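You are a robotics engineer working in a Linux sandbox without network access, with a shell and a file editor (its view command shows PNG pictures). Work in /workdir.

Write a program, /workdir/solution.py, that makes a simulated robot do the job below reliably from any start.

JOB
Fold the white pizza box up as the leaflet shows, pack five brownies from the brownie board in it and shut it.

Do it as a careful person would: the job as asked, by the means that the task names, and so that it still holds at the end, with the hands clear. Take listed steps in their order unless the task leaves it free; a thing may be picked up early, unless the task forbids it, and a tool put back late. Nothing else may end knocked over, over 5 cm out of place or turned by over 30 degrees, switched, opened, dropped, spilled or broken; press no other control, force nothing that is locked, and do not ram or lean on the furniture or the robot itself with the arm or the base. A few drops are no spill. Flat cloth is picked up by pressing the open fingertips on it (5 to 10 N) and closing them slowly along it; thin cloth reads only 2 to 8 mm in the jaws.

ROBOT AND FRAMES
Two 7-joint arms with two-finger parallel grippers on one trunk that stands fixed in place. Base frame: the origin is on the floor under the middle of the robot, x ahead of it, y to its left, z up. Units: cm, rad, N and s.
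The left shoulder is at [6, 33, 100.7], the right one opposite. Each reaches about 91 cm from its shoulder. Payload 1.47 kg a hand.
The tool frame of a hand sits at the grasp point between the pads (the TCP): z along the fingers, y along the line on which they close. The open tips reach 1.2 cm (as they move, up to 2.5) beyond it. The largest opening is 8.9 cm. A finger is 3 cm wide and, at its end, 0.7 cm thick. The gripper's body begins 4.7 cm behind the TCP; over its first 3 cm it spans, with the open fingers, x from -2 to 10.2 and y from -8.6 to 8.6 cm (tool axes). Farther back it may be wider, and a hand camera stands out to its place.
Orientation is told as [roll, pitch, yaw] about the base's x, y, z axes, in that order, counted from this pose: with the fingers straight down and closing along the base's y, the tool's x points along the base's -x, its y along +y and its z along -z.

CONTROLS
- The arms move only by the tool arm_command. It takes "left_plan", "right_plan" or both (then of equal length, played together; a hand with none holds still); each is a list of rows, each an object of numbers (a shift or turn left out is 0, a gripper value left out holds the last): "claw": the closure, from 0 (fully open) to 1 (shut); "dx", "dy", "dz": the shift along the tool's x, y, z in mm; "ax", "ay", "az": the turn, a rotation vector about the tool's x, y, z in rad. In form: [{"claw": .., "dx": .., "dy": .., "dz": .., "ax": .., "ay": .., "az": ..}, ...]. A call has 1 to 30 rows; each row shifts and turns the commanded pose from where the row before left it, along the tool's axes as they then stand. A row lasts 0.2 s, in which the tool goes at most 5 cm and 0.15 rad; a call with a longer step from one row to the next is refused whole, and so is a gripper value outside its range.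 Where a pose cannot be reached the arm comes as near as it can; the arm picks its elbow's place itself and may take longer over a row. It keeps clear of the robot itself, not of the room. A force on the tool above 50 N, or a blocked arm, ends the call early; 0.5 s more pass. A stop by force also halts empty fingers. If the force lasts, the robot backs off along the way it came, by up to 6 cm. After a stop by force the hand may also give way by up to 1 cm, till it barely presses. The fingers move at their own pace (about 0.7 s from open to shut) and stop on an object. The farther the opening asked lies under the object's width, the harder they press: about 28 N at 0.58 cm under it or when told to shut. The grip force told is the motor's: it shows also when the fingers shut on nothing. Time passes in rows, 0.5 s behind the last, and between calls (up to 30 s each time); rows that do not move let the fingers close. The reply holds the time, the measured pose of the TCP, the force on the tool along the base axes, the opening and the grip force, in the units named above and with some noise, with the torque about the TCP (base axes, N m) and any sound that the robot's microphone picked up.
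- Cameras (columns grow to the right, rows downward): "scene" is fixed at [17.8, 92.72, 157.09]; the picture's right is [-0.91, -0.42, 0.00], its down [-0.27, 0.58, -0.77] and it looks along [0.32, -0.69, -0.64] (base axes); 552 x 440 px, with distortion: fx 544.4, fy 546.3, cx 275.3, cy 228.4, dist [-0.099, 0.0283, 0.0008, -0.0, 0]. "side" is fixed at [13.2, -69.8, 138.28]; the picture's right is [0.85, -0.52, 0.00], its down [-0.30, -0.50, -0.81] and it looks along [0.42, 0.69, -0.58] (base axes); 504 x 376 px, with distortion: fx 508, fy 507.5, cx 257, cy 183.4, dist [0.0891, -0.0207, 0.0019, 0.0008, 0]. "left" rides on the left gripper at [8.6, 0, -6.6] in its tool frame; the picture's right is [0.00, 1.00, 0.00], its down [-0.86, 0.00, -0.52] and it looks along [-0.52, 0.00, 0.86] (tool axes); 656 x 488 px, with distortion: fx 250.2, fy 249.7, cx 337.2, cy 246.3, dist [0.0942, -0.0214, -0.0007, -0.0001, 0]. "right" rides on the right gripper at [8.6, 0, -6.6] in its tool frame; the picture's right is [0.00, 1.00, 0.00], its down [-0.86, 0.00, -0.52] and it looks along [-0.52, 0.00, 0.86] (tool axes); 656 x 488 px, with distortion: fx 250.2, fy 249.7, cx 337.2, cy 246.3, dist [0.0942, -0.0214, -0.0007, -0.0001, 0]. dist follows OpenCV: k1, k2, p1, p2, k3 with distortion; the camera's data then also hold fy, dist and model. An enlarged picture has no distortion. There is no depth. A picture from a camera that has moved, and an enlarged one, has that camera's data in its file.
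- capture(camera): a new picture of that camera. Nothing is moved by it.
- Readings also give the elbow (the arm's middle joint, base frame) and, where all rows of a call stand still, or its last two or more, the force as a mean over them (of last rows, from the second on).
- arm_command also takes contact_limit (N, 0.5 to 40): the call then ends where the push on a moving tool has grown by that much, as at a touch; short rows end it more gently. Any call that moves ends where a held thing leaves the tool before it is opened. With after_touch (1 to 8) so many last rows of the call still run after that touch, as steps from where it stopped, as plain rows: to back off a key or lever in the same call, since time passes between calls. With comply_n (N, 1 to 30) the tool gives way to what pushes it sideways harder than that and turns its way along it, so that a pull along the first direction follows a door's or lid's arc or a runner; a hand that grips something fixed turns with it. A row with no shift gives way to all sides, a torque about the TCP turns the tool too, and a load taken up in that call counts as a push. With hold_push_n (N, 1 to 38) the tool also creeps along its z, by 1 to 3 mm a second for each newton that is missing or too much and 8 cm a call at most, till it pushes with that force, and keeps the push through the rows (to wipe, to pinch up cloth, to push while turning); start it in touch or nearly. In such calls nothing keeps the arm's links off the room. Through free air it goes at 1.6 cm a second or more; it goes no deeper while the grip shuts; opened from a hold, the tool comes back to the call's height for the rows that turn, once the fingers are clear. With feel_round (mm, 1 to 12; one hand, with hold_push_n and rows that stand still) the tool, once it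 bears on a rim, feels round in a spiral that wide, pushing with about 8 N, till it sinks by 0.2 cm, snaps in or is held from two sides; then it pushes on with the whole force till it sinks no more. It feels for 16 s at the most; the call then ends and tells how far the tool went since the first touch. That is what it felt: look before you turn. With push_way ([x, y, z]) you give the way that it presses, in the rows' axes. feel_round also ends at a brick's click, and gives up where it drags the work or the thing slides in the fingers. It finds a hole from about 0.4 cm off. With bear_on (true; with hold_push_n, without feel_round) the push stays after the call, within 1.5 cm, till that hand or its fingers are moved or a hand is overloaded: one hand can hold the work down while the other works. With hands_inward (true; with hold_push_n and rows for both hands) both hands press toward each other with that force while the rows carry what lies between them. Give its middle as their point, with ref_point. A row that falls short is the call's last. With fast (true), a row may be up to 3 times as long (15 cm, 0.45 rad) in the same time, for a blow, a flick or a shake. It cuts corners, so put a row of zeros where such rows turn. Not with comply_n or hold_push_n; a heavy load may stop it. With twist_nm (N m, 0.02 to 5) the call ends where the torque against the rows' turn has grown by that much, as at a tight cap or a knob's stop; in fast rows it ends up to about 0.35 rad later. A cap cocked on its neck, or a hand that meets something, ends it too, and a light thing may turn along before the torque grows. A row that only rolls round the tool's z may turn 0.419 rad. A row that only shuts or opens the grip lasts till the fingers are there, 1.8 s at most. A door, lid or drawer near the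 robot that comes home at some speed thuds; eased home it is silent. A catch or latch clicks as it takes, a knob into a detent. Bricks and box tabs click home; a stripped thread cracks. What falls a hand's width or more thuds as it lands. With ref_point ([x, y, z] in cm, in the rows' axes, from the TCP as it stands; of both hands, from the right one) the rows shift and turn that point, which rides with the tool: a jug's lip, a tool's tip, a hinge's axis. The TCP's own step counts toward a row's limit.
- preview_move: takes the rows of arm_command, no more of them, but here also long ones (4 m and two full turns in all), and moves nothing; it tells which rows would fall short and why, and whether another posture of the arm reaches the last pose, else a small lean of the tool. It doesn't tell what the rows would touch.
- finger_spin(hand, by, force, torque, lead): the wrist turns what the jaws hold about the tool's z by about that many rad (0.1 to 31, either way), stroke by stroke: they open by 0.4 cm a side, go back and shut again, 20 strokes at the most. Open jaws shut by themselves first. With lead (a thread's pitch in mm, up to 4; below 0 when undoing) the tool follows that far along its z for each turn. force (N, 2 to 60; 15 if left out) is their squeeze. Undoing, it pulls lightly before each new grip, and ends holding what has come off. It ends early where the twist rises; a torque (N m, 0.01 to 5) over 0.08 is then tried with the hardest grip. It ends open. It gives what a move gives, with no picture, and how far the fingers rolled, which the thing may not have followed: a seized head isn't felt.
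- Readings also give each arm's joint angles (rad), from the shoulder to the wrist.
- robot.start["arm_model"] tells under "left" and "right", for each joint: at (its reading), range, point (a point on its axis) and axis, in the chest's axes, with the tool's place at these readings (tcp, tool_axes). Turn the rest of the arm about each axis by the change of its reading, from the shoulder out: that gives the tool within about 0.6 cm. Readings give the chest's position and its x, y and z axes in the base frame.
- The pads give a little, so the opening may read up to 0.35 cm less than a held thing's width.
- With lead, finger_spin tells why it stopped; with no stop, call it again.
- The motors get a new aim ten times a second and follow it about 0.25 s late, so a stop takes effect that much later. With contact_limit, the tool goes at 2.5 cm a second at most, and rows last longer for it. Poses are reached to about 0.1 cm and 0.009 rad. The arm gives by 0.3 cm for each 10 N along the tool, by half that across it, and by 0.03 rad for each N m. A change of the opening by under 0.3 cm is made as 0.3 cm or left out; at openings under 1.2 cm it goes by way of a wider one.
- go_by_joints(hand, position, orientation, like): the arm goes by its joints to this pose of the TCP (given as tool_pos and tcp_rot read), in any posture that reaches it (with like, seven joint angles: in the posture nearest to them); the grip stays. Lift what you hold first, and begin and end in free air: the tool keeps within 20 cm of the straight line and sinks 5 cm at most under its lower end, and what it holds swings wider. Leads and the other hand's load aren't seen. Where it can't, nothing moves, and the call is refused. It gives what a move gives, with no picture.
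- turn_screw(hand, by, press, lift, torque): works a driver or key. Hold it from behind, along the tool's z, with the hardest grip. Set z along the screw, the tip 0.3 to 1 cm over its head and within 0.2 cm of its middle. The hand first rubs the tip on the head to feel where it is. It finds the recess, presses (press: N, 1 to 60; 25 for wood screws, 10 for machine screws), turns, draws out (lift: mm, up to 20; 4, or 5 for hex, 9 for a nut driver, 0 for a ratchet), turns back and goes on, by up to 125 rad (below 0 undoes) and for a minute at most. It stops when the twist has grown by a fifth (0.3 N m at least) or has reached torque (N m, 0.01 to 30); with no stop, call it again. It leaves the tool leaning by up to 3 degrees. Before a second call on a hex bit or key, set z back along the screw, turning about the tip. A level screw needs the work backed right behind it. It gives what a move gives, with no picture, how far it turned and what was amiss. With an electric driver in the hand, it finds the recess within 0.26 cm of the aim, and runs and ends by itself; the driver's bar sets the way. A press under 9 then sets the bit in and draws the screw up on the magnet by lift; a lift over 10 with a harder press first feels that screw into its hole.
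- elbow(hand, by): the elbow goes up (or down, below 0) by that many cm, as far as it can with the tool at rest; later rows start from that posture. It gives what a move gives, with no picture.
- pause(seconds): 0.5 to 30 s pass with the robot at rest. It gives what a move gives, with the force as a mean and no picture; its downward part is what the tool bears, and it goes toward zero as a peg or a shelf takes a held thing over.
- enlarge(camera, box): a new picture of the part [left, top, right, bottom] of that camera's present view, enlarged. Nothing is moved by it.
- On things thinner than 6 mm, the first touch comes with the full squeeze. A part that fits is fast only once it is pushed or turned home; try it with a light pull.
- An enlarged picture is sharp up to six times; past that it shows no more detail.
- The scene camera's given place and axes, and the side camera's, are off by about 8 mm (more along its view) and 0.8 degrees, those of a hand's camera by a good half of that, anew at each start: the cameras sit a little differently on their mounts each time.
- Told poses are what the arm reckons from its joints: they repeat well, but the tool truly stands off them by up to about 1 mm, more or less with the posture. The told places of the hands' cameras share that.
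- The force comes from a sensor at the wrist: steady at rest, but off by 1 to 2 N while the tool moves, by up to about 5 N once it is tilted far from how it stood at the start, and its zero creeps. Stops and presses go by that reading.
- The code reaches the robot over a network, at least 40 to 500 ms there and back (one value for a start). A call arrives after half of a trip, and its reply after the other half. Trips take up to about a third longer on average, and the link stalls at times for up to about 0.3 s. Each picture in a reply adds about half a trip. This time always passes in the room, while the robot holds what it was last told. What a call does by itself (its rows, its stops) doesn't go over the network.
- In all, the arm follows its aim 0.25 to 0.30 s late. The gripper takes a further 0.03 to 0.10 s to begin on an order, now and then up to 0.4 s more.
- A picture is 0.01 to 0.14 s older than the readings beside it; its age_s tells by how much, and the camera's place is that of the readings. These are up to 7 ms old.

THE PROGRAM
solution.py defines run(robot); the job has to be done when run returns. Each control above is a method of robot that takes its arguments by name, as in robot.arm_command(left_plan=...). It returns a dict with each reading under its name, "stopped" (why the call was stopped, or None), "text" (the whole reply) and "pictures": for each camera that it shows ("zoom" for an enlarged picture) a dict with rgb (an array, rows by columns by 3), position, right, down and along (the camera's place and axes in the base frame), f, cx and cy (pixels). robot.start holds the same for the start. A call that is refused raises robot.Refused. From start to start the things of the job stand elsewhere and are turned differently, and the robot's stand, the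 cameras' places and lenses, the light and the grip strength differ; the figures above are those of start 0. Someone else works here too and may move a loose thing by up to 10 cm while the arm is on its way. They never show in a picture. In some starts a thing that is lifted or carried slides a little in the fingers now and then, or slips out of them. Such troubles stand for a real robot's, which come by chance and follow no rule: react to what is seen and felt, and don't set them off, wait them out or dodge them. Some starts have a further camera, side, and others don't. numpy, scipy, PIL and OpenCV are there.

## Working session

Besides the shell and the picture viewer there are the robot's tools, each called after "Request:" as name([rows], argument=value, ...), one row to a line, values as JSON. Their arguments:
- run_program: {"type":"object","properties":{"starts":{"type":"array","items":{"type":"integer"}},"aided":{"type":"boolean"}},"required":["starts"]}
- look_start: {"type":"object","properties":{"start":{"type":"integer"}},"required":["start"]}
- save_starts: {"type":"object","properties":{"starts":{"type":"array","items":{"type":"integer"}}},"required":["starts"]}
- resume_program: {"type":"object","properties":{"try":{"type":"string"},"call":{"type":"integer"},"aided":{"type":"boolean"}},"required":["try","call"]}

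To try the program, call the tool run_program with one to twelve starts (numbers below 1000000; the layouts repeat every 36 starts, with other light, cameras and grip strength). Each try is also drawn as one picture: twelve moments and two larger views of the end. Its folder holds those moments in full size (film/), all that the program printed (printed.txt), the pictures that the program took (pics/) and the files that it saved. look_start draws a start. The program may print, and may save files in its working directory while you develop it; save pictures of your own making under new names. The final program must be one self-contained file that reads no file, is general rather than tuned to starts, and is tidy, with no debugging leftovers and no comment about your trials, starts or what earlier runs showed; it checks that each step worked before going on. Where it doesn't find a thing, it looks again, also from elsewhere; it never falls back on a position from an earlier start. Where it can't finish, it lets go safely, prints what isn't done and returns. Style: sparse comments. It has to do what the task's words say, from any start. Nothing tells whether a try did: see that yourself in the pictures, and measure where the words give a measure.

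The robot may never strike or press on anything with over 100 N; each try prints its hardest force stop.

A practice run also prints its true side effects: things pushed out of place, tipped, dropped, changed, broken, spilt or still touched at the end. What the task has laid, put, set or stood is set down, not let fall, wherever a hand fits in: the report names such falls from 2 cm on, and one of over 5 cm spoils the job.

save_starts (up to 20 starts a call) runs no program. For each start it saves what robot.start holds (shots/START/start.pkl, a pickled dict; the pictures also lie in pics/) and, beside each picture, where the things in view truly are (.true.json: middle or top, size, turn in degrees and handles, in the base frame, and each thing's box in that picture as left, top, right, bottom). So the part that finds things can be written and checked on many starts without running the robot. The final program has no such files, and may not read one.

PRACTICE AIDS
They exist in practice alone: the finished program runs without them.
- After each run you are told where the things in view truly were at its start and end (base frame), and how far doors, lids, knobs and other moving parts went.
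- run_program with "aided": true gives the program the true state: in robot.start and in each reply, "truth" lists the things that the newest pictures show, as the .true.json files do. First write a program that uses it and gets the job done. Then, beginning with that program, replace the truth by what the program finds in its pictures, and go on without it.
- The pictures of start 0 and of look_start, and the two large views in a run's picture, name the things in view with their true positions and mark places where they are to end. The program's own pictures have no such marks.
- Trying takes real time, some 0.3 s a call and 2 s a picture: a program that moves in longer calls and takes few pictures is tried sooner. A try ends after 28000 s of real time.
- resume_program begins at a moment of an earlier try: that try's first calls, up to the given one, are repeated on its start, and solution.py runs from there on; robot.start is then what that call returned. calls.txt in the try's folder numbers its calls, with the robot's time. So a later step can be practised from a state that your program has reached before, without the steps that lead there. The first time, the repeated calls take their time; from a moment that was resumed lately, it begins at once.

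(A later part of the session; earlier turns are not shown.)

```bash
cd /workdir && cat src/job.py
```

```text
def arc(out, angle):
    """The ways along and off a panel that is folded up from lying toward out."""
    return out * cos(angle) + UP * sin(angle), UP * cos(angle) - out * sin(angle)


def on_lid(wall, lid, along, off=0.0):
    """A point of the lid in the box's frame, for given folds of the back wall and the lid."""
    way, normal = arc(EY, wall + lid)
    return vec(0, WALL_Y, CARD / 2) + WALL_HIGH * arc(EY, wall)[0] + along * way + off * normal


def between(start, end, count):
    return [Frame(start.origin + (end.origin - start.origin) * t, start.yaw + (end.yaw - start.yaw) * t)
            for t in np.linspace(0, 1, count + 1)[1:]]


class Job:
    FLAT_ROOM = np.vstack([block(np.arange(-14, 21), np.arange(-15, 16), [0]),
                           block(np.arange(-9, 10), np.arange(-24, -15), [0]),
                           block(np.arange(-12, 13, 2), np.arange(16, 37, 2), [0])])
    LID_ROOM = np.vstack([block(np.arange(-14, 20), np.arange(-12, 32), [0]),
                          block(np.arange(-8, 9), np.arange(32, 43), [0])])

    def __init__(self, robot):
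        self.robot, self.arms = robot, Arms(robot)
        self.mounts = {hand: np.zeros(6) for hand in HANDS}
        self.whites = {hand: np.ones(3) for hand in HANDS}
        self.box, self.table = None, None

    def at(self, *args, **options):
        return self.box.frame.aim(*args, **options)

    # Looking

    def view(self, hand, reading=None):
        reading = reading or self.robot.capture(camera=hand)
        hands = {h: (*self.arms.pose(h), self.arms.width(h)) for h in HANDS}
        view = View(reading['pictures'][hand], hand, hands, self.mounts[hand])
        view.balance(self.whites[hand])
        return view

    def look(self, yaws, creases=()):
        """Stand the hands off and find the box again; creases: (name, lowest, highest) of uncertain folds."""
        for aside in (0, 4, -4):
            self.arms.move(**{hand: self.at(vec(aside, y, 17) + 3 * tool(yaw)[:, 0], tool(yaw), 0)
                              for hand, y, yaw in zip(HANDS, (17, -15), yaws)})
            if self.box.follow([self.view(hand) for hand in HANDS], creases):
                return
        raise GiveUp('the box was lost from sight')

    def survey(self):
        """Find the blank, the table's edge and height, and how the hand cameras sit."""
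        views = [self.view(hand, self.robot.start) for hand in HANDS]
        if self.arms.where('right')[1] < -30:
            self.arms.move(right=self.arms.here('right', (0, -26 - self.arms.where('right')[1], 0))._replace(axes=tool(30)),
                           left=self.arms.here('left', 8 * EY)._replace(axes=tool(30)))
        for aside in (0, 8, -6, 0):
            above = Frame((48, 8 + aside, USUAL_TABLE))
            for yaw, height in ((90, 23), (180, 19)):
                self.arms.move(left=above.aim((0, 16, height), tool(yaw), 0), right=above.aim((0, -16, height), tool(yaw), 0))
                views += [self.view(hand) for hand in HANDS]
            self.box = Box(Frame((56, 3, USUAL_TABLE)))
            self.box.search(views[-4:], 22, 60)
            if self.calibrate(views, True):
                height = self.feel_height()
                before = Frame((*self.box.frame.origin[:2], height), self.box.frame.yaw)
                self.look((180, 180))
                if np.linalg.norm(self.box.frame.origin[:2] - before.origin[:2]) < 2:
                    self.box.frame = before
                    self.calibrate(views, False)
                    self.table = TableTop(views, self.box)
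                    return
            views = []
        raise GiveUp('the flat box was not found')

    def calibrate(self, views, height):
        for mount in self.mounts.values():
            mount[:] = 0
        self.box.fit(views, height=height, mounts=list(self.mounts.values()))
        for hand in HANDS:
            whites = [white for view in views if view.name == hand and (white := self.box.white(view)) is not None]
            if whites:
                self.whites[hand] = np.median(whites, 0)
        for view in views:
            view.balance(self.whites[view.name])
        return all(seen > 0.5 * total - 8 for seen, total in (self.box.agreement([view]) for view in views))

    def feel_height(self):
        axes = tool(180)
        self.arms.move(right=[self.at((0, -4, 9), axes, 0), self.at((0, -4, 2), axes)], trim=True)
        if not self.arms.move(right=self.at((0, -4, -1.5), axes), step=0.3, touch=3):
            raise GiveUp('the table was not felt')
        self.arms.move(right=self.arms.here('right')._replace(push=-7 * UP), rest=2)
        height = self.arms.where('right')[2] + 0.01 * self.arms.force('right')[2] - CARD
        self.rise('right')
        return height

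    # Small moves

    def rise(self, *hands, height=10):
        ups = {hand: max(height - self.box.frame.local(self.arms.where(hand))[2], 0.5) for hand in hands}
        self.arms.move(**{hand: [self.arms.here(hand, 0.5 * UP), self.arms.here(hand, up * UP)] for hand, up in ups.items()})

    def let_go(self):
        """Open what pinches and draw both hands straight up."""
        self.arms.state = {hand: self.arms.measured(hand) for hand in HANDS}
        widths = {hand: self.arms.width(hand) for hand in HANDS}
        self.arms.move(rest=2, **{hand: self.arms.here(hand, width=width + 1.5 if 0.15 < width < 7 else width)
                                  for hand, width in widths.items()})
        self.rise(*HANDS, height=14)

    def achieve(self, what, done, act, yaws, creases=(), tries=4):
        """Act and look till it is done."""
        for _ in range(tries):
            if done():
                return
            try:
                act()
            except Trouble as trouble:
                print(f'{what}: {trouble}')
                self.let_go()
            self.look(yaws, creases)
        if not done():
            raise GiveUp(f'could not {what}')

    def hold_down(self, hand, spot, axes, force=29):
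        """Press shut fingertips on the card. Returns the hand's plan for taking up a sideways push."""
        place = vec(*spot, CARD + abs(axes[2, 0]) * PAD + abs(axes[2, 1]) * 0.55)
        self.arms.move(trim=True, **{hand: [self.at(place + 9 * UP, axes, 0), self.at(place + 0.8 * UP, axes)]})
        self.arms.move(step=0.7, **{hand: [self.at(place, axes), self.at(place, axes, push=-force * UP)]})
        return lambda push: {hand: self.at(place, axes, push=0.5 * push - force * UP)}

    def pinch_front(self):
        """The right hand takes the finished front wall. Returns its plan for taking up a sideways push."""
        place, axes = vec(0, -9.34, 2.5), tool(180)
        self.arms.move(right=[self.at(place + 7 * UP, axes, 3.5), self.at(place, axes)], trim=True)
        self.arms.move(right=self.at(place, axes, 0), rest=3)
        if not 0.5 < self.arms.width('right') < 1.6:
            raise Trouble('the front wall is not in the fingers')
        return lambda push: {'right': self.at(place, axes, push=0.8 * push)}

    def unpinch(self, hand):
        self.arms.move(rest=2, **{hand: self.arms.here(hand, width=3.5)})
        self.rise(hand)

    def side_grip(self, side, angle, width=None, up=0):
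        axes = turn(side * EY, 90 - angle) @ tool(90, EY, 35)
        return self.at(vec(side * SIDE_X, 5.5, CARD / 2 + up) + 2.8 * arc(side * EX, angle)[0], axes, width)

    def pinch_side(self, side, angle):
        rest = self.box.angles[f'{SIDE_NAME[side]} side']
        self.arms.move(left=[self.side_grip(side, rest, 4, up=8), self.side_grip(side, rest)], trim=True)
        self.arms.move(left=self.side_grip(side, angle, 0), rest=3)
        if not 0.12 < self.arms.width('left') < 0.8:
            raise Trouble('the side is not in the fingers')

    # Placing the blank

    def crowding(self, places, needed, liked_y):
        """How badly places suit the box. The table's edge must not lie right under an edge to be lifted."""
        inset = self.table.inset(places)
        overlap = np.maximum(1.5 - self.table.room(places[:, None] + Frame((0, 0, 0), self.table.yaw).world(needed)), 0)
        astray = np.maximum(7.5 - inset, 0) + np.maximum(np.minimum(inset - 11.5, 17 - inset), 0)
        return (0.1 * overlap.sum(1) + 4 * astray + 0.2 * np.maximum(10.5 - inset, 0)
                + 0.03 * (places[:, 0] - 50) ** 2 + 0.01 * (places[:, 1] - liked_y) ** 2)

    def settle(self, needed, liked_y, shift):
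        places = block(np.arange(36, 62, 0.5), np.arange(-6, 20), [self.box.frame.origin[2]])
        costs = self.crowding(places, needed, liked_y)
        goal = Frame(places[costs.argmin()], self.table.yaw)

        def placed():
            frame = self.box.frame
            return abs(frame.yaw - goal.yaw) < 4 and self.crowding(frame.origin[None], needed, liked_y)[0] < costs.min() + 2

        self.achieve('move the box to a free place', placed, lambda: shift(goal), (180, 180))

    def slide_blank(self, goal):
        spots, axes, press = {'left': vec(2, 18, CARD), 'right': vec(0, -4, CARD)}, tool(180), -11 * UP
        self.arms.move(trim=True, **{h: [self.at(s + 8 * UP, axes, 0), self.at(s + 0.8 * UP, axes)] for h, s in spots.items()})
        start = self.box.frame
        count = int(max(np.linalg.norm(goal.world(s) - start.world(s)) for s in spots.values()) / 2) + 1
        frames = [start] + between(start, goal, count)
        self.arms.move(step=2.5, **{h: [self.at(s, axes)] + [frame.aim(s, axes, push=press) for frame in frames]
                                    for h, s in spots.items()})
        self.box.frame = goal
        self.rise(*HANDS)

    def slide_box(self, goal):
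        self.pinch_front()
        self.arms.move(right=[frame.aim((0, -9.34, 2.55), tool(180)) for frame in between(self.box.frame, goal, 5)])
        self.box.frame = goal
        self.unpinch('right')

    # Folding

    def fold_up(self, hand, name, along, yaw, top, brace, dwell=4):
        """Fold a flat panel up to top degrees with the narrow side of shut fingers."""
        panel, axes = PANELS[name], tool(yaw)
        out, point = panel.out, narrow_side(axes, -panel.out)
        hinge = panel.crease + along * np.abs(np.cross(out, UP))
        length = ((panel.corners - hinge) @ out).max()

        def finger(place, push=(0, 0, 0)):
            return self.at(place, axes, 0, push, point)

        def move(aims, load=0, **options):
            self.arms.move(**{hand: aims}, **brace(load * out), **options)

        def on_panel(angle, radius):
            way, normal = arc(out, angle)
            return hinge + radius * way - CARD / 2 * normal

        outside = on_panel(0, length + 0.9)
        move([finger(outside + 9 * UP), finger(outside + 0.7 * UP)], trim=True)
        if self.box.angles[name] < 8:
            # Only friction can start the edge off the table; once bent, it stays high enough to push.
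            edge, firm = on_panel(0, length), 17
            floor = -0.1 if self.table.inset(self.box.frame.world(edge)) > 0.5 else -0.35
            move(finger(outside + floor * UP), step=0.5)
            for _ in range(4):
                move(finger(edge + floor * UP, -firm * out), firm, step=0.8)
                felt = self.box.frame.axes.T @ self.arms.force(hand)
                slack = (self.box.frame.local(self.arms.where(hand, point)) - edge) @ out
                if abs(felt @ out - firm) < 3 and felt[2] < 5:
                    break
                edge = edge + slack * out
                floor += 0.03 * max(felt[2] - 3, 0)
                if length - (edge - hinge) @ out > 1.5:
                    raise Trouble(f'the edge of the {name} was not felt')
            hinge = hinge + (self.box.frame.local(self.arms.where(hand, point)) - on_panel(0, length)) @ out * out
            move([finger(on_panel(a, length) + floor * UP, 3.5 * arc(out, a)[1] - firm * arc(out, a)[0])
                  for a in (12, 24, 36)], firm, rest=2)
            if self.arms.force(hand) @ self.box.frame.axes @ out < 5:
                raise Trouble(f'the {name} slipped off the finger')
            move([finger(on_panel(30, length) + 1.6 * out), finger(on_panel(0, length + 1) + 0.2 * UP)])

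        def pushing(angle):
            if angle >= 90:
                return finger(on_panel(angle, length - 1.1), 3.5 * arc(out, angle)[1])
            place = on_panel(angle, length)
            place[2] = max(place[2] - 1.1, 0.25)
            return finger(place, -np.interp(angle, (12, 24, 48, 90), (7, 7, 5, 3.5)) * out)

        angles = [a for a in (14, 24, 36, 48, 60, 75, 90, 106, 122, 138, 152) if a < top - 5] + [top]
        move([pushing(a) for a in angles], 4)
        self.arms.wait(dwell)
        self.box.angles[name] = 0.6 * (top - 8)
        back = [finger(on_panel(a, length - 1.1)) for a in (135, 110, 85, 65) if a < top]
        move(back + [finger(on_panel(0, length + 0.8) + z * UP) for z in (3.5, 10)])

    def fold_side(self, side):
        name = f'{SIDE_NAME[side]} side'

        def act():
            self.arms.move(left=self.at((side * 16, 8, 14), tool(0)), right=self.at((-5 * side, -7, 11), tool(180, -EY, 35)))
            brace = self.hold_down('right', (-5 * side, -1), tool(180, -EY, 35))
            self.fold_up('left', name, 1.5 if side > 0 else 0, 0, 145, brace)
            self.box.angles[name] = 79
            self.rise('right')

        self.achieve(f'fold the {name} up', lambda: self.box.angles[name] > 71, act, (20, 180), [(name, 0, 93)])

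    def fold_ear(self, hand, side, end, yaw, upright, top):
        """Sweep shut fingers round an ear's crease."""
        axes, (way, inward) = tool(yaw), arc(side * EX, upright)
        hinge = vec(side * SIDE_X, end * EAR_Y, CARD / 2) + 3.6 * way

        def behind(angle, gap=0, up=0):
            along, off = end * EY * cos(angle) + inward * sin(angle), inward * cos(angle) - end * EY * sin(angle)
            gap += CARD / 2 + PAD * abs(off @ axes[:, 0]) + 1.1 * abs(off @ axes[:, 1])
            return self.at((*(hinge + 3.6 * along - gap * off)[:2], 3 + up), axes, 0)

        self.arms.move(trim=True, **{hand: [behind(0, 1, 7), behind(0, 1)]})
        self.arms.move(step=2, **{hand: [behind(a) for a in np.linspace(0, top, 11)]})
        self.arms.wait(4)
        self.arms.move(**{hand: [behind(top - 25), behind(top - 50), behind(80), behind(80, up=7)]})

    def fold_front_ear(self, side):
        name = f'{SIDE_NAME[side]} front ear'

        def act():
            self.pinch_side(side, 85)
            self.fold_ear('right', side, -1, 90, 85, 152 if self.box.angles[name] < 45 else 160)
            self.box.angles[name] = 88
            self.unpinch('left')

        self.achieve(f'fold the {name} in', lambda: self.box.angles[name] > 76, act, (20, 90), [(name, 0, 114)])

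    def bend_inner_wall(self):
        """Raise the front's free edge a little, so that open fingers can get at it."""
        def act():
            self.arms.move(left=self.at((0, -6, 12), tool(0, EY, 30)), right=self.at((0, -23, 12), tool(90)))
            brace = self.hold_down('left', (0, -12.6), tool(0, EY, 30))
            self.fold_up('right', 'inner wall', 0, 90, 46, brace, dwell=1)
            self.box.angles.update({'wall top': 5, 'inner wall': 15})
            self.rise('left')

        self.achieve('raise the edge of the front', lambda: self.box.angles['inner wall'] > 9, act, (20, 90),
                     [('inner wall', 0, 45)])

    def straddle(self, y, z, outside, lead=0):
        """Open right hand: one fingertip at y, z to push the front, the other outside the near side to right it."""
        tilt = np.degrees(np.arcsin(np.clip((z - 3.4) / FULL_OPEN, 0, 1)))
        axes = turn(UP, -np.degrees(np.arcsin(lead / FULL_OPEN / cos(tilt)))) @ tool(90, -EX, tilt)
        pin, reach = axes @ (0, -4.6, 1.2), max((axes @ (x, FULL_OPEN / 2, 1.2))[0] for x in (-1.4, 1.4))
        return self.at((-outside - reach, y - pin[1], z - pin[2]), axes, FULL_OPEN, point=(0, 0, 0))

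    def roll_front(self):
        """Front wall up and inner wall over, with both sides held upright so that it passes between them."""
        self.pinch_side(1, 80)
        self.arms.move(right=[self.straddle(-23, 9, 11.3)._replace(axes=self.box.frame.axes @ tool(90)),
                              self.straddle(-22.8, 0.3, 11.3)], trim=True)
        rising = ((-21.55, 0.3, 0), (-21.15, 0.9, 0), (-20.5, 2.6, 0), (-19.3, 4.6, 0.5), (-17.5, 6.5, 1.5),
                  (-15.35, 7.9, 2.2), (-13.05, 8.5, 2.8), (-10.65, 8.6, 3))
        self.arms.move(right=[self.straddle(y, z, 11.3, lead) for y, z, lead in rising], step=1.5)
        self.arms.move(right=self.straddle(-10.6, 8.6, 9.3, 3), left=self.side_grip(1, 89), step=1)
        for y, z, lead in ((-9, 8.6, 3), (-7.35, 7.7, 2), (-6, 6.5, 1), (-5, 5.6, 0), (-4, 3.5, 0)):
            self.arms.move(right=self.straddle(y, z, 9.3, lead), step=1)
            if np.linalg.norm(self.arms.force('right')) > 15:
                raise Trouble('the inner wall is caught')

        def swung(angle):
            axes = tool(90 + angle)
            nearest = min((axes @ (x, -y, 1.2))[1] for x in (-PAD, PAD) for y in (4.45, 5.1))
            return self.at((-3.5 - (axes @ (0, -4.7, 1.2))[0], -5.6 - nearest, 4.3), axes, point=(0, 0, 0))

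        def closing(width, x, y, z, asked=None, push=0):
            return self.at((x, y, z), tool(180), width if asked is None else asked, -push * EY,
                           (0, width / 2, tip_reach(width)))

        self.arms.move(right=[swung(a) for a in range(0, 91, 15)], step=2)
        for args in ((6.5, -3, -6, 2.3), (4.5, -2, -6.5, 1.2), (3.2, -1.2, -7, 0.6)):
            self.arms.move(right=closing(*args), rest=2)
        for push in (0, 4, 8, 12, 12, 16, 16):
            width = max(self.arms.width('right') - 0.8, 0.95)
            self.arms.move(right=closing(width, -1, -9.8 + width, 0.65, 0, push), rest=5)
            if self.arms.width('right') < 1.15:
                break
        else:
            raise Trouble('the inner wall does not come up to the front wall')
        self.arms.move(right=closing(0.95, -1, -8.85, 0.65, 0))
        self.unpinch('left')

    def press_tabs(self):
        axes = tool(270, vec(-0.5, 1, 0), 35)
        self.arms.move(left=[self.at((-4, 6, 13), tool(200), 0), self.at((-6.5, -3, 10), axes), self.at((-6.5, -9.4, 7.2), axes)],
                       trim=True)
        self.arms.clicked = False
        for force in (8, 16, 23, 29, 34, 38, 41, 44):
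            self.arms.move(left=self.at((-6.5, -9.4, 5.65), axes, push=-force * UP), step=0.6, rest=1)
            if self.arms.clicked:
                break
        self.arms.move(left=[self.at((-6.5, -9.2, 6.5), axes), self.at((-6.5, -3, 11), axes)])
        self.unpinch('right')

    def lock_front(self):
        def act():
            self.roll_front()
            self.press_tabs()
            self.box.angles.update({name: 90 for name in CREASES if re.search('side|front', name)})
            self.box.angles.update({'wall top': 80, 'inner wall': 100})

        self.achieve('lock the front wall', lambda: self.arms.clicked and self.box.angles['front wall'] > 84, act,
                     (180, 180), [('front wall', 0, 96)], tries=1)

    def fold_back_ears(self):
        names = {side: f'{word} back ear' for side, word in SIDE_NAME.items()}

        def act():
            self.pinch_front()
            for side, name in names.items():
                if self.box.angles[name] < 84:
                    self.fold_ear('left', side, 1, 270, 90, 158 if self.box.angles[name] < 45 else 166)
                    self.box.angles[name] = 92
            self.unpinch('right')

        self.achieve('fold the back ears in', lambda: all(self.box.angles[name] >= 84 for name in names.values()), act,
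                     (180, 180), [(name, 0, 120) for name in names.values()])

    def fold_flap(self):
        """The flap is creased only lightly: its spring against the front wall keeps the lid shut."""
        def act():
            self.fold_up('left', 'flap', 0, 270, 92, self.pinch_front(), dwell=0.5)
            self.box.angles['flap'] = 47
            self.unpinch('right')

        self.achieve('fold the flap up', lambda: self.box.angles['flap'] > 36, act, (180, 180), [('flap', 0, 75)])

    def fold_wing(self, side):
        name, axes = f'{SIDE_NAME[side]} wing', tool(180, vec(-0.3, -1, 0), 34)

        def act():
            self.arms.move(left=self.at((side * 14, 30, 14), tool(0)), right=self.at((-3 * side, 14, 12), axes))
            self.fold_up('left', name, 26, 0, 162, self.hold_down('right', (-3 * side, 23.5), axes), dwell=5)
            self.rise('right')
            self.arms.move(left=self.at((side * 8, 30, 15), tool(20)), right=self.at((0, 0, 15), tool(180)))

        self.achieve(f'fold the {name} up', lambda: self.box.angles[name] > 87, act, (20, 180), [(name, 0, 111)])

    def raise_back(self):
        flap = self.box.angles['flap'] + 5

        def by_flap(angle, width=None, off=0):
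            way = arc(EY, angle + flap)[0]
            return self.at(on_lid(angle, 0, FLAP_Y - LID_Y) + (2.2 + off) * way, turn(EX, angle + flap - 90) @ tool(180), width)

        def act():
            self.pinch_front()
            rest = self.box.angles['back wall']
            self.arms.move(left=[self.at((0, 34, 16), tool(180)), by_flap(rest, 3, 7), by_flap(rest)])
            self.arms.move(left=by_flap(rest, 0), rest=3)
            self.arms.move(left=[by_flap(a) for a in np.linspace(rest, 65, 8)[1:]], step=3.5)
            self.arms.wait(2)
            self.arms.move(left=[by_flap(a) for a in (52, 39, 26)], step=3.5)
            self.arms.move(left=by_flap(26, 3.5), rest=3)
            self.arms.move(left=by_flap(24, off=6))
            self.box.angles.update({'back wall': 18, 'lid': -1})
            self.unpinch('right')

        self.achieve('raise the back wall', lambda: self.box.angles['back wall'] > 9, act, (180, 180), [('back wall', 0, 45)])

    # Packing

    def brownie_overview(self):
        """The brownies that lie in the box, and the others."""
        origin = self.box.frame.origin
        views = []
        for x, y in ((origin[0] + 2, origin[1] - 4), (origin[0] + 4, -22), (origin[0] + 8, -34)):
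            self.arms.move(right=Frame((min(x, 62), y, origin[2])).aim((0, 0, 20), tool(180), 0))
            views.append(self.view('right'))
        self.box.follow(views[:2])
        packed = find_brownies(views[:1], self.box.frame.origin, (12, 12), [origin[2] + CARD])
        packed = [b for b in packed if np.abs(self.box.frame.local(b.origin)[:2]).max() < 6.5]
        loose = find_brownies(views, (58, -15), (30, 40), origin[2] + vec(0, 0.5, 1, 1.5))
        return packed, [b for b in loose if self.table.inset(b.origin) > 0
                        and all(np.linalg.norm(b.origin - p.origin) > 2 for p in packed)]

    def grasp_axes(self, brownie):
        """Fingers square to the brownie, leant about their closing line as far as the reach asks."""
        yaw = (brownie.yaw - 140) % 90 + 140
        for lean in range(0, 40, 5):
            axes = tool(yaw, tool(yaw)[:, 0] * -1, lean)
            if self.arms.stretch('right', Frame(brownie.origin).aim(7 * UP, axes)) < 0.965:
                break
        return yaw, lean

    def fetch(self, brownie, slot):
        def over(frame, yaw, height, width=None):
            axes = tool(yaw, -tool(yaw)[:, 0], lean)
            return frame.aim((0, 0, height + PAD * sin(lean)) - 0.3 * tool(yaw)[:, 0] * sin(lean), axes, width)

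        for _ in range(3):
            yaw, lean = self.grasp_axes(brownie)
            self.arms.move(right=[over(Frame(brownie.origin), yaw, z, 5.6) for z in (10, 6)], trim=True)
            near = find_brownies([self.view('right')], brownie.origin, (13, 13), [brownie.origin[2]])
            if not near:
                raise Trouble('a brownie is gone')
            seen, brownie = brownie, min(near, key=lambda b: np.linalg.norm(b.origin - brownie.origin))
            if np.linalg.norm(seen.origin - brownie.origin) < 2:
                break
        yaw, source = self.grasp_axes(brownie)[0], Frame(brownie.origin)
        self.arms.move(right=[over(source, yaw, z) for z in (3, 0.35)], step=1.5)
        self.arms.move(right=over(source, yaw, 0.35, 3.65), rest=4)
        self.arms.lost = False
        target = Frame(self.box.frame.world((*slot, CARD)), self.box.frame.yaw)
        carry = target.origin[2] + 6.2 - source.origin[2]
        self.arms.move(right=[over(source, yaw, 1.5), over(source, yaw, carry), over(target, 180, 6.2)], step=3)
        if self.arms.lost:
            raise Trouble('a brownie slipped out')
        self.arms.move(right=[over(target, 180, z) for z in (1.5, 0.35)], step=2)
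        self.arms.move(right=over(target, 180, 0.35, 4.9), rest=2)
        self.arms.move(right=over(target, 180, 9))

    def pack(self):
        for _ in range(5):
            packed, loose = self.brownie_overview()
            if len(packed) >= 5:
                return
            taken = [self.box.frame.local(b.origin)[:2] for b in packed]
            slots = [s for s in ((5, 3.8), (3, -3), (0, 3.8), (-3, -3), (-5, 3.8))
                     if all(np.abs(t - s).max() > 4 for t in taken)]
            try:
                for brownie, slot in zip(sorted(loose, key=lambda b: -b.origin[0]), slots):
                    self.fetch(brownie, slot)
            except Trouble as trouble:
                print(f'pack the brownies: {trouble}')
                self.let_go()
        raise GiveUp('could not pack five brownies')

    # Shutting

    def shut_lid(self):
        def right(y, z, lean, press=0):
            axes = tool(90, -EY, lean)
            return self.at((0, y, z), axes, 6, -press * UP, narrow_side(axes, EY, 6))

        def left(place, lean=19, press=0):
            axes = tool(270, EY, lean)
            return self.at(place, axes, 0, -press * UP, narrow_side(axes, -EY))

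        def under_edge(wall, lean):
            return left(on_lid(wall, 0, FLAP_Y - LID_Y, -CARD / 2) - 3 * vec(0, sin(lean), cos(lean)), lean)

        def outside(lid, along, press=0, wall=90):
            return left(on_lid(wall, lid, along, -CARD / 2), press=press)

        move = self.arms.move
        rest = self.box.angles['back wall']
        edge = on_lid(rest, 0, FLAP_Y - LID_Y)
        low = max(edge[2] - 3.5, 0.5)
        move(right=[right(-13, 12, 10), right(-11.5, 8, 30), right(-10.6, 3, 30), right(-9.85, 3, 30)],
             left=[left((0, 38, 18), 10), left((0, 39, low + 7), 35), left((0, 37, low + 2), 35), left((0, edge[1] + 0.5, low), 35)])
        move(left=[under_edge(wall, lean) for wall, lean in ((12, 35), (25, 35), (35, 30), (45, 25), (55, 20), (65, 19))
                   if wall > rest], step=3)
        move(left=[outside(0, 15, wall=75), outside(0, 14, wall=89), outside(15, 14), outside(25, 14)], step=3)
        move(left=[outside(lid, 14) for lid in (35, 45, 55, 65, 71)], step=2)
        move(left=[outside(71, t) for t in (10, 6, 4)] + [outside(71, 2.6, 4), outside(71, 2, 15)], step=1.5)
        move(right=[right(-12.8, 4, 25), right(-12.6, 7.4, 10)], step=2)
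        move(right=[right(y, z, 10) for y, z in ((-11, 7.3), (-10.2, 6.6), (-9.3, 6.1), (-8.4, 5.9))], step=0.5)
        move(right=right(-8.4, 5.65, 10, 8), rest=2)
        move(left=[outside(71, 3, 3), outside(71, 12)], step=2)
        for lid in (74, 77, 80, 83):
            move(left=outside(lid, 12))
        move(right=[right(-8.6, 6.2, 10), right(-12, 9, 15), right(-15, 13, 10)])
        move(left=[outside(88, 12), outside(90, 12, 8)], step=0.5)
        self.arms.wait(4)
        self.box.angles.update({'back wall': 90, 'lid': 90, 'flap': 88, 'near wing': 90, 'far wing': 90})
        self.rise('left', height=12)

    def shut(self):
        self.achieve('shut the lid', lambda: self.box.angles['back wall'] + self.box.angles['lid'] > 175, self.shut_lid,
                     (180, 180), [('lid', 0, 96)], tries=1)

    def steps(self):
        return [('find the flat box', self.survey),
                ('lay it out', lambda: self.settle(self.FLAT_ROOM, 10, self.slide_blank)),
                ('near side up', lambda: self.fold_side(-1)),
                ('far side up', lambda: self.fold_side(1)),
                ('near front ear in', lambda: self.fold_front_ear(-1)),
                ('far front ear in', lambda: self.fold_front_ear(1)),
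                ('edge of the front up', self.bend_inner_wall),
                ('front wall up and locked', self.lock_front),
                ('make room for the lid', lambda: self.settle(self.LID_ROOM, 1, self.slide_box)),
                ('back ears in', self.fold_back_ears),
                ('flap up', self.fold_flap),
                ('near wing up', lambda: self.fold_wing(-1)),
                ('far wing up', lambda: self.fold_wing(1)),
                ('back wall up', self.raise_back),
                ('pack five brownies', self.pack),
                ('shut the lid', self.shut)]


def run(robot):
    job = Job(robot)
    steps = job.steps()
    for index, (_, step) in enumerate(steps):
        try:
            step()
        except (GiveUp, Trouble, robot.Refused) as reason:
            print(f'Stopped: {reason}. Not done:', ', '.join(name for name, _ in steps[index:]))
            try:
                job.let_go()
            except (Trouble, robot.Refused):
                print('The hands could not be drawn clear.')
            return
    print('The box is folded, holds five brownies and is shut.')
```

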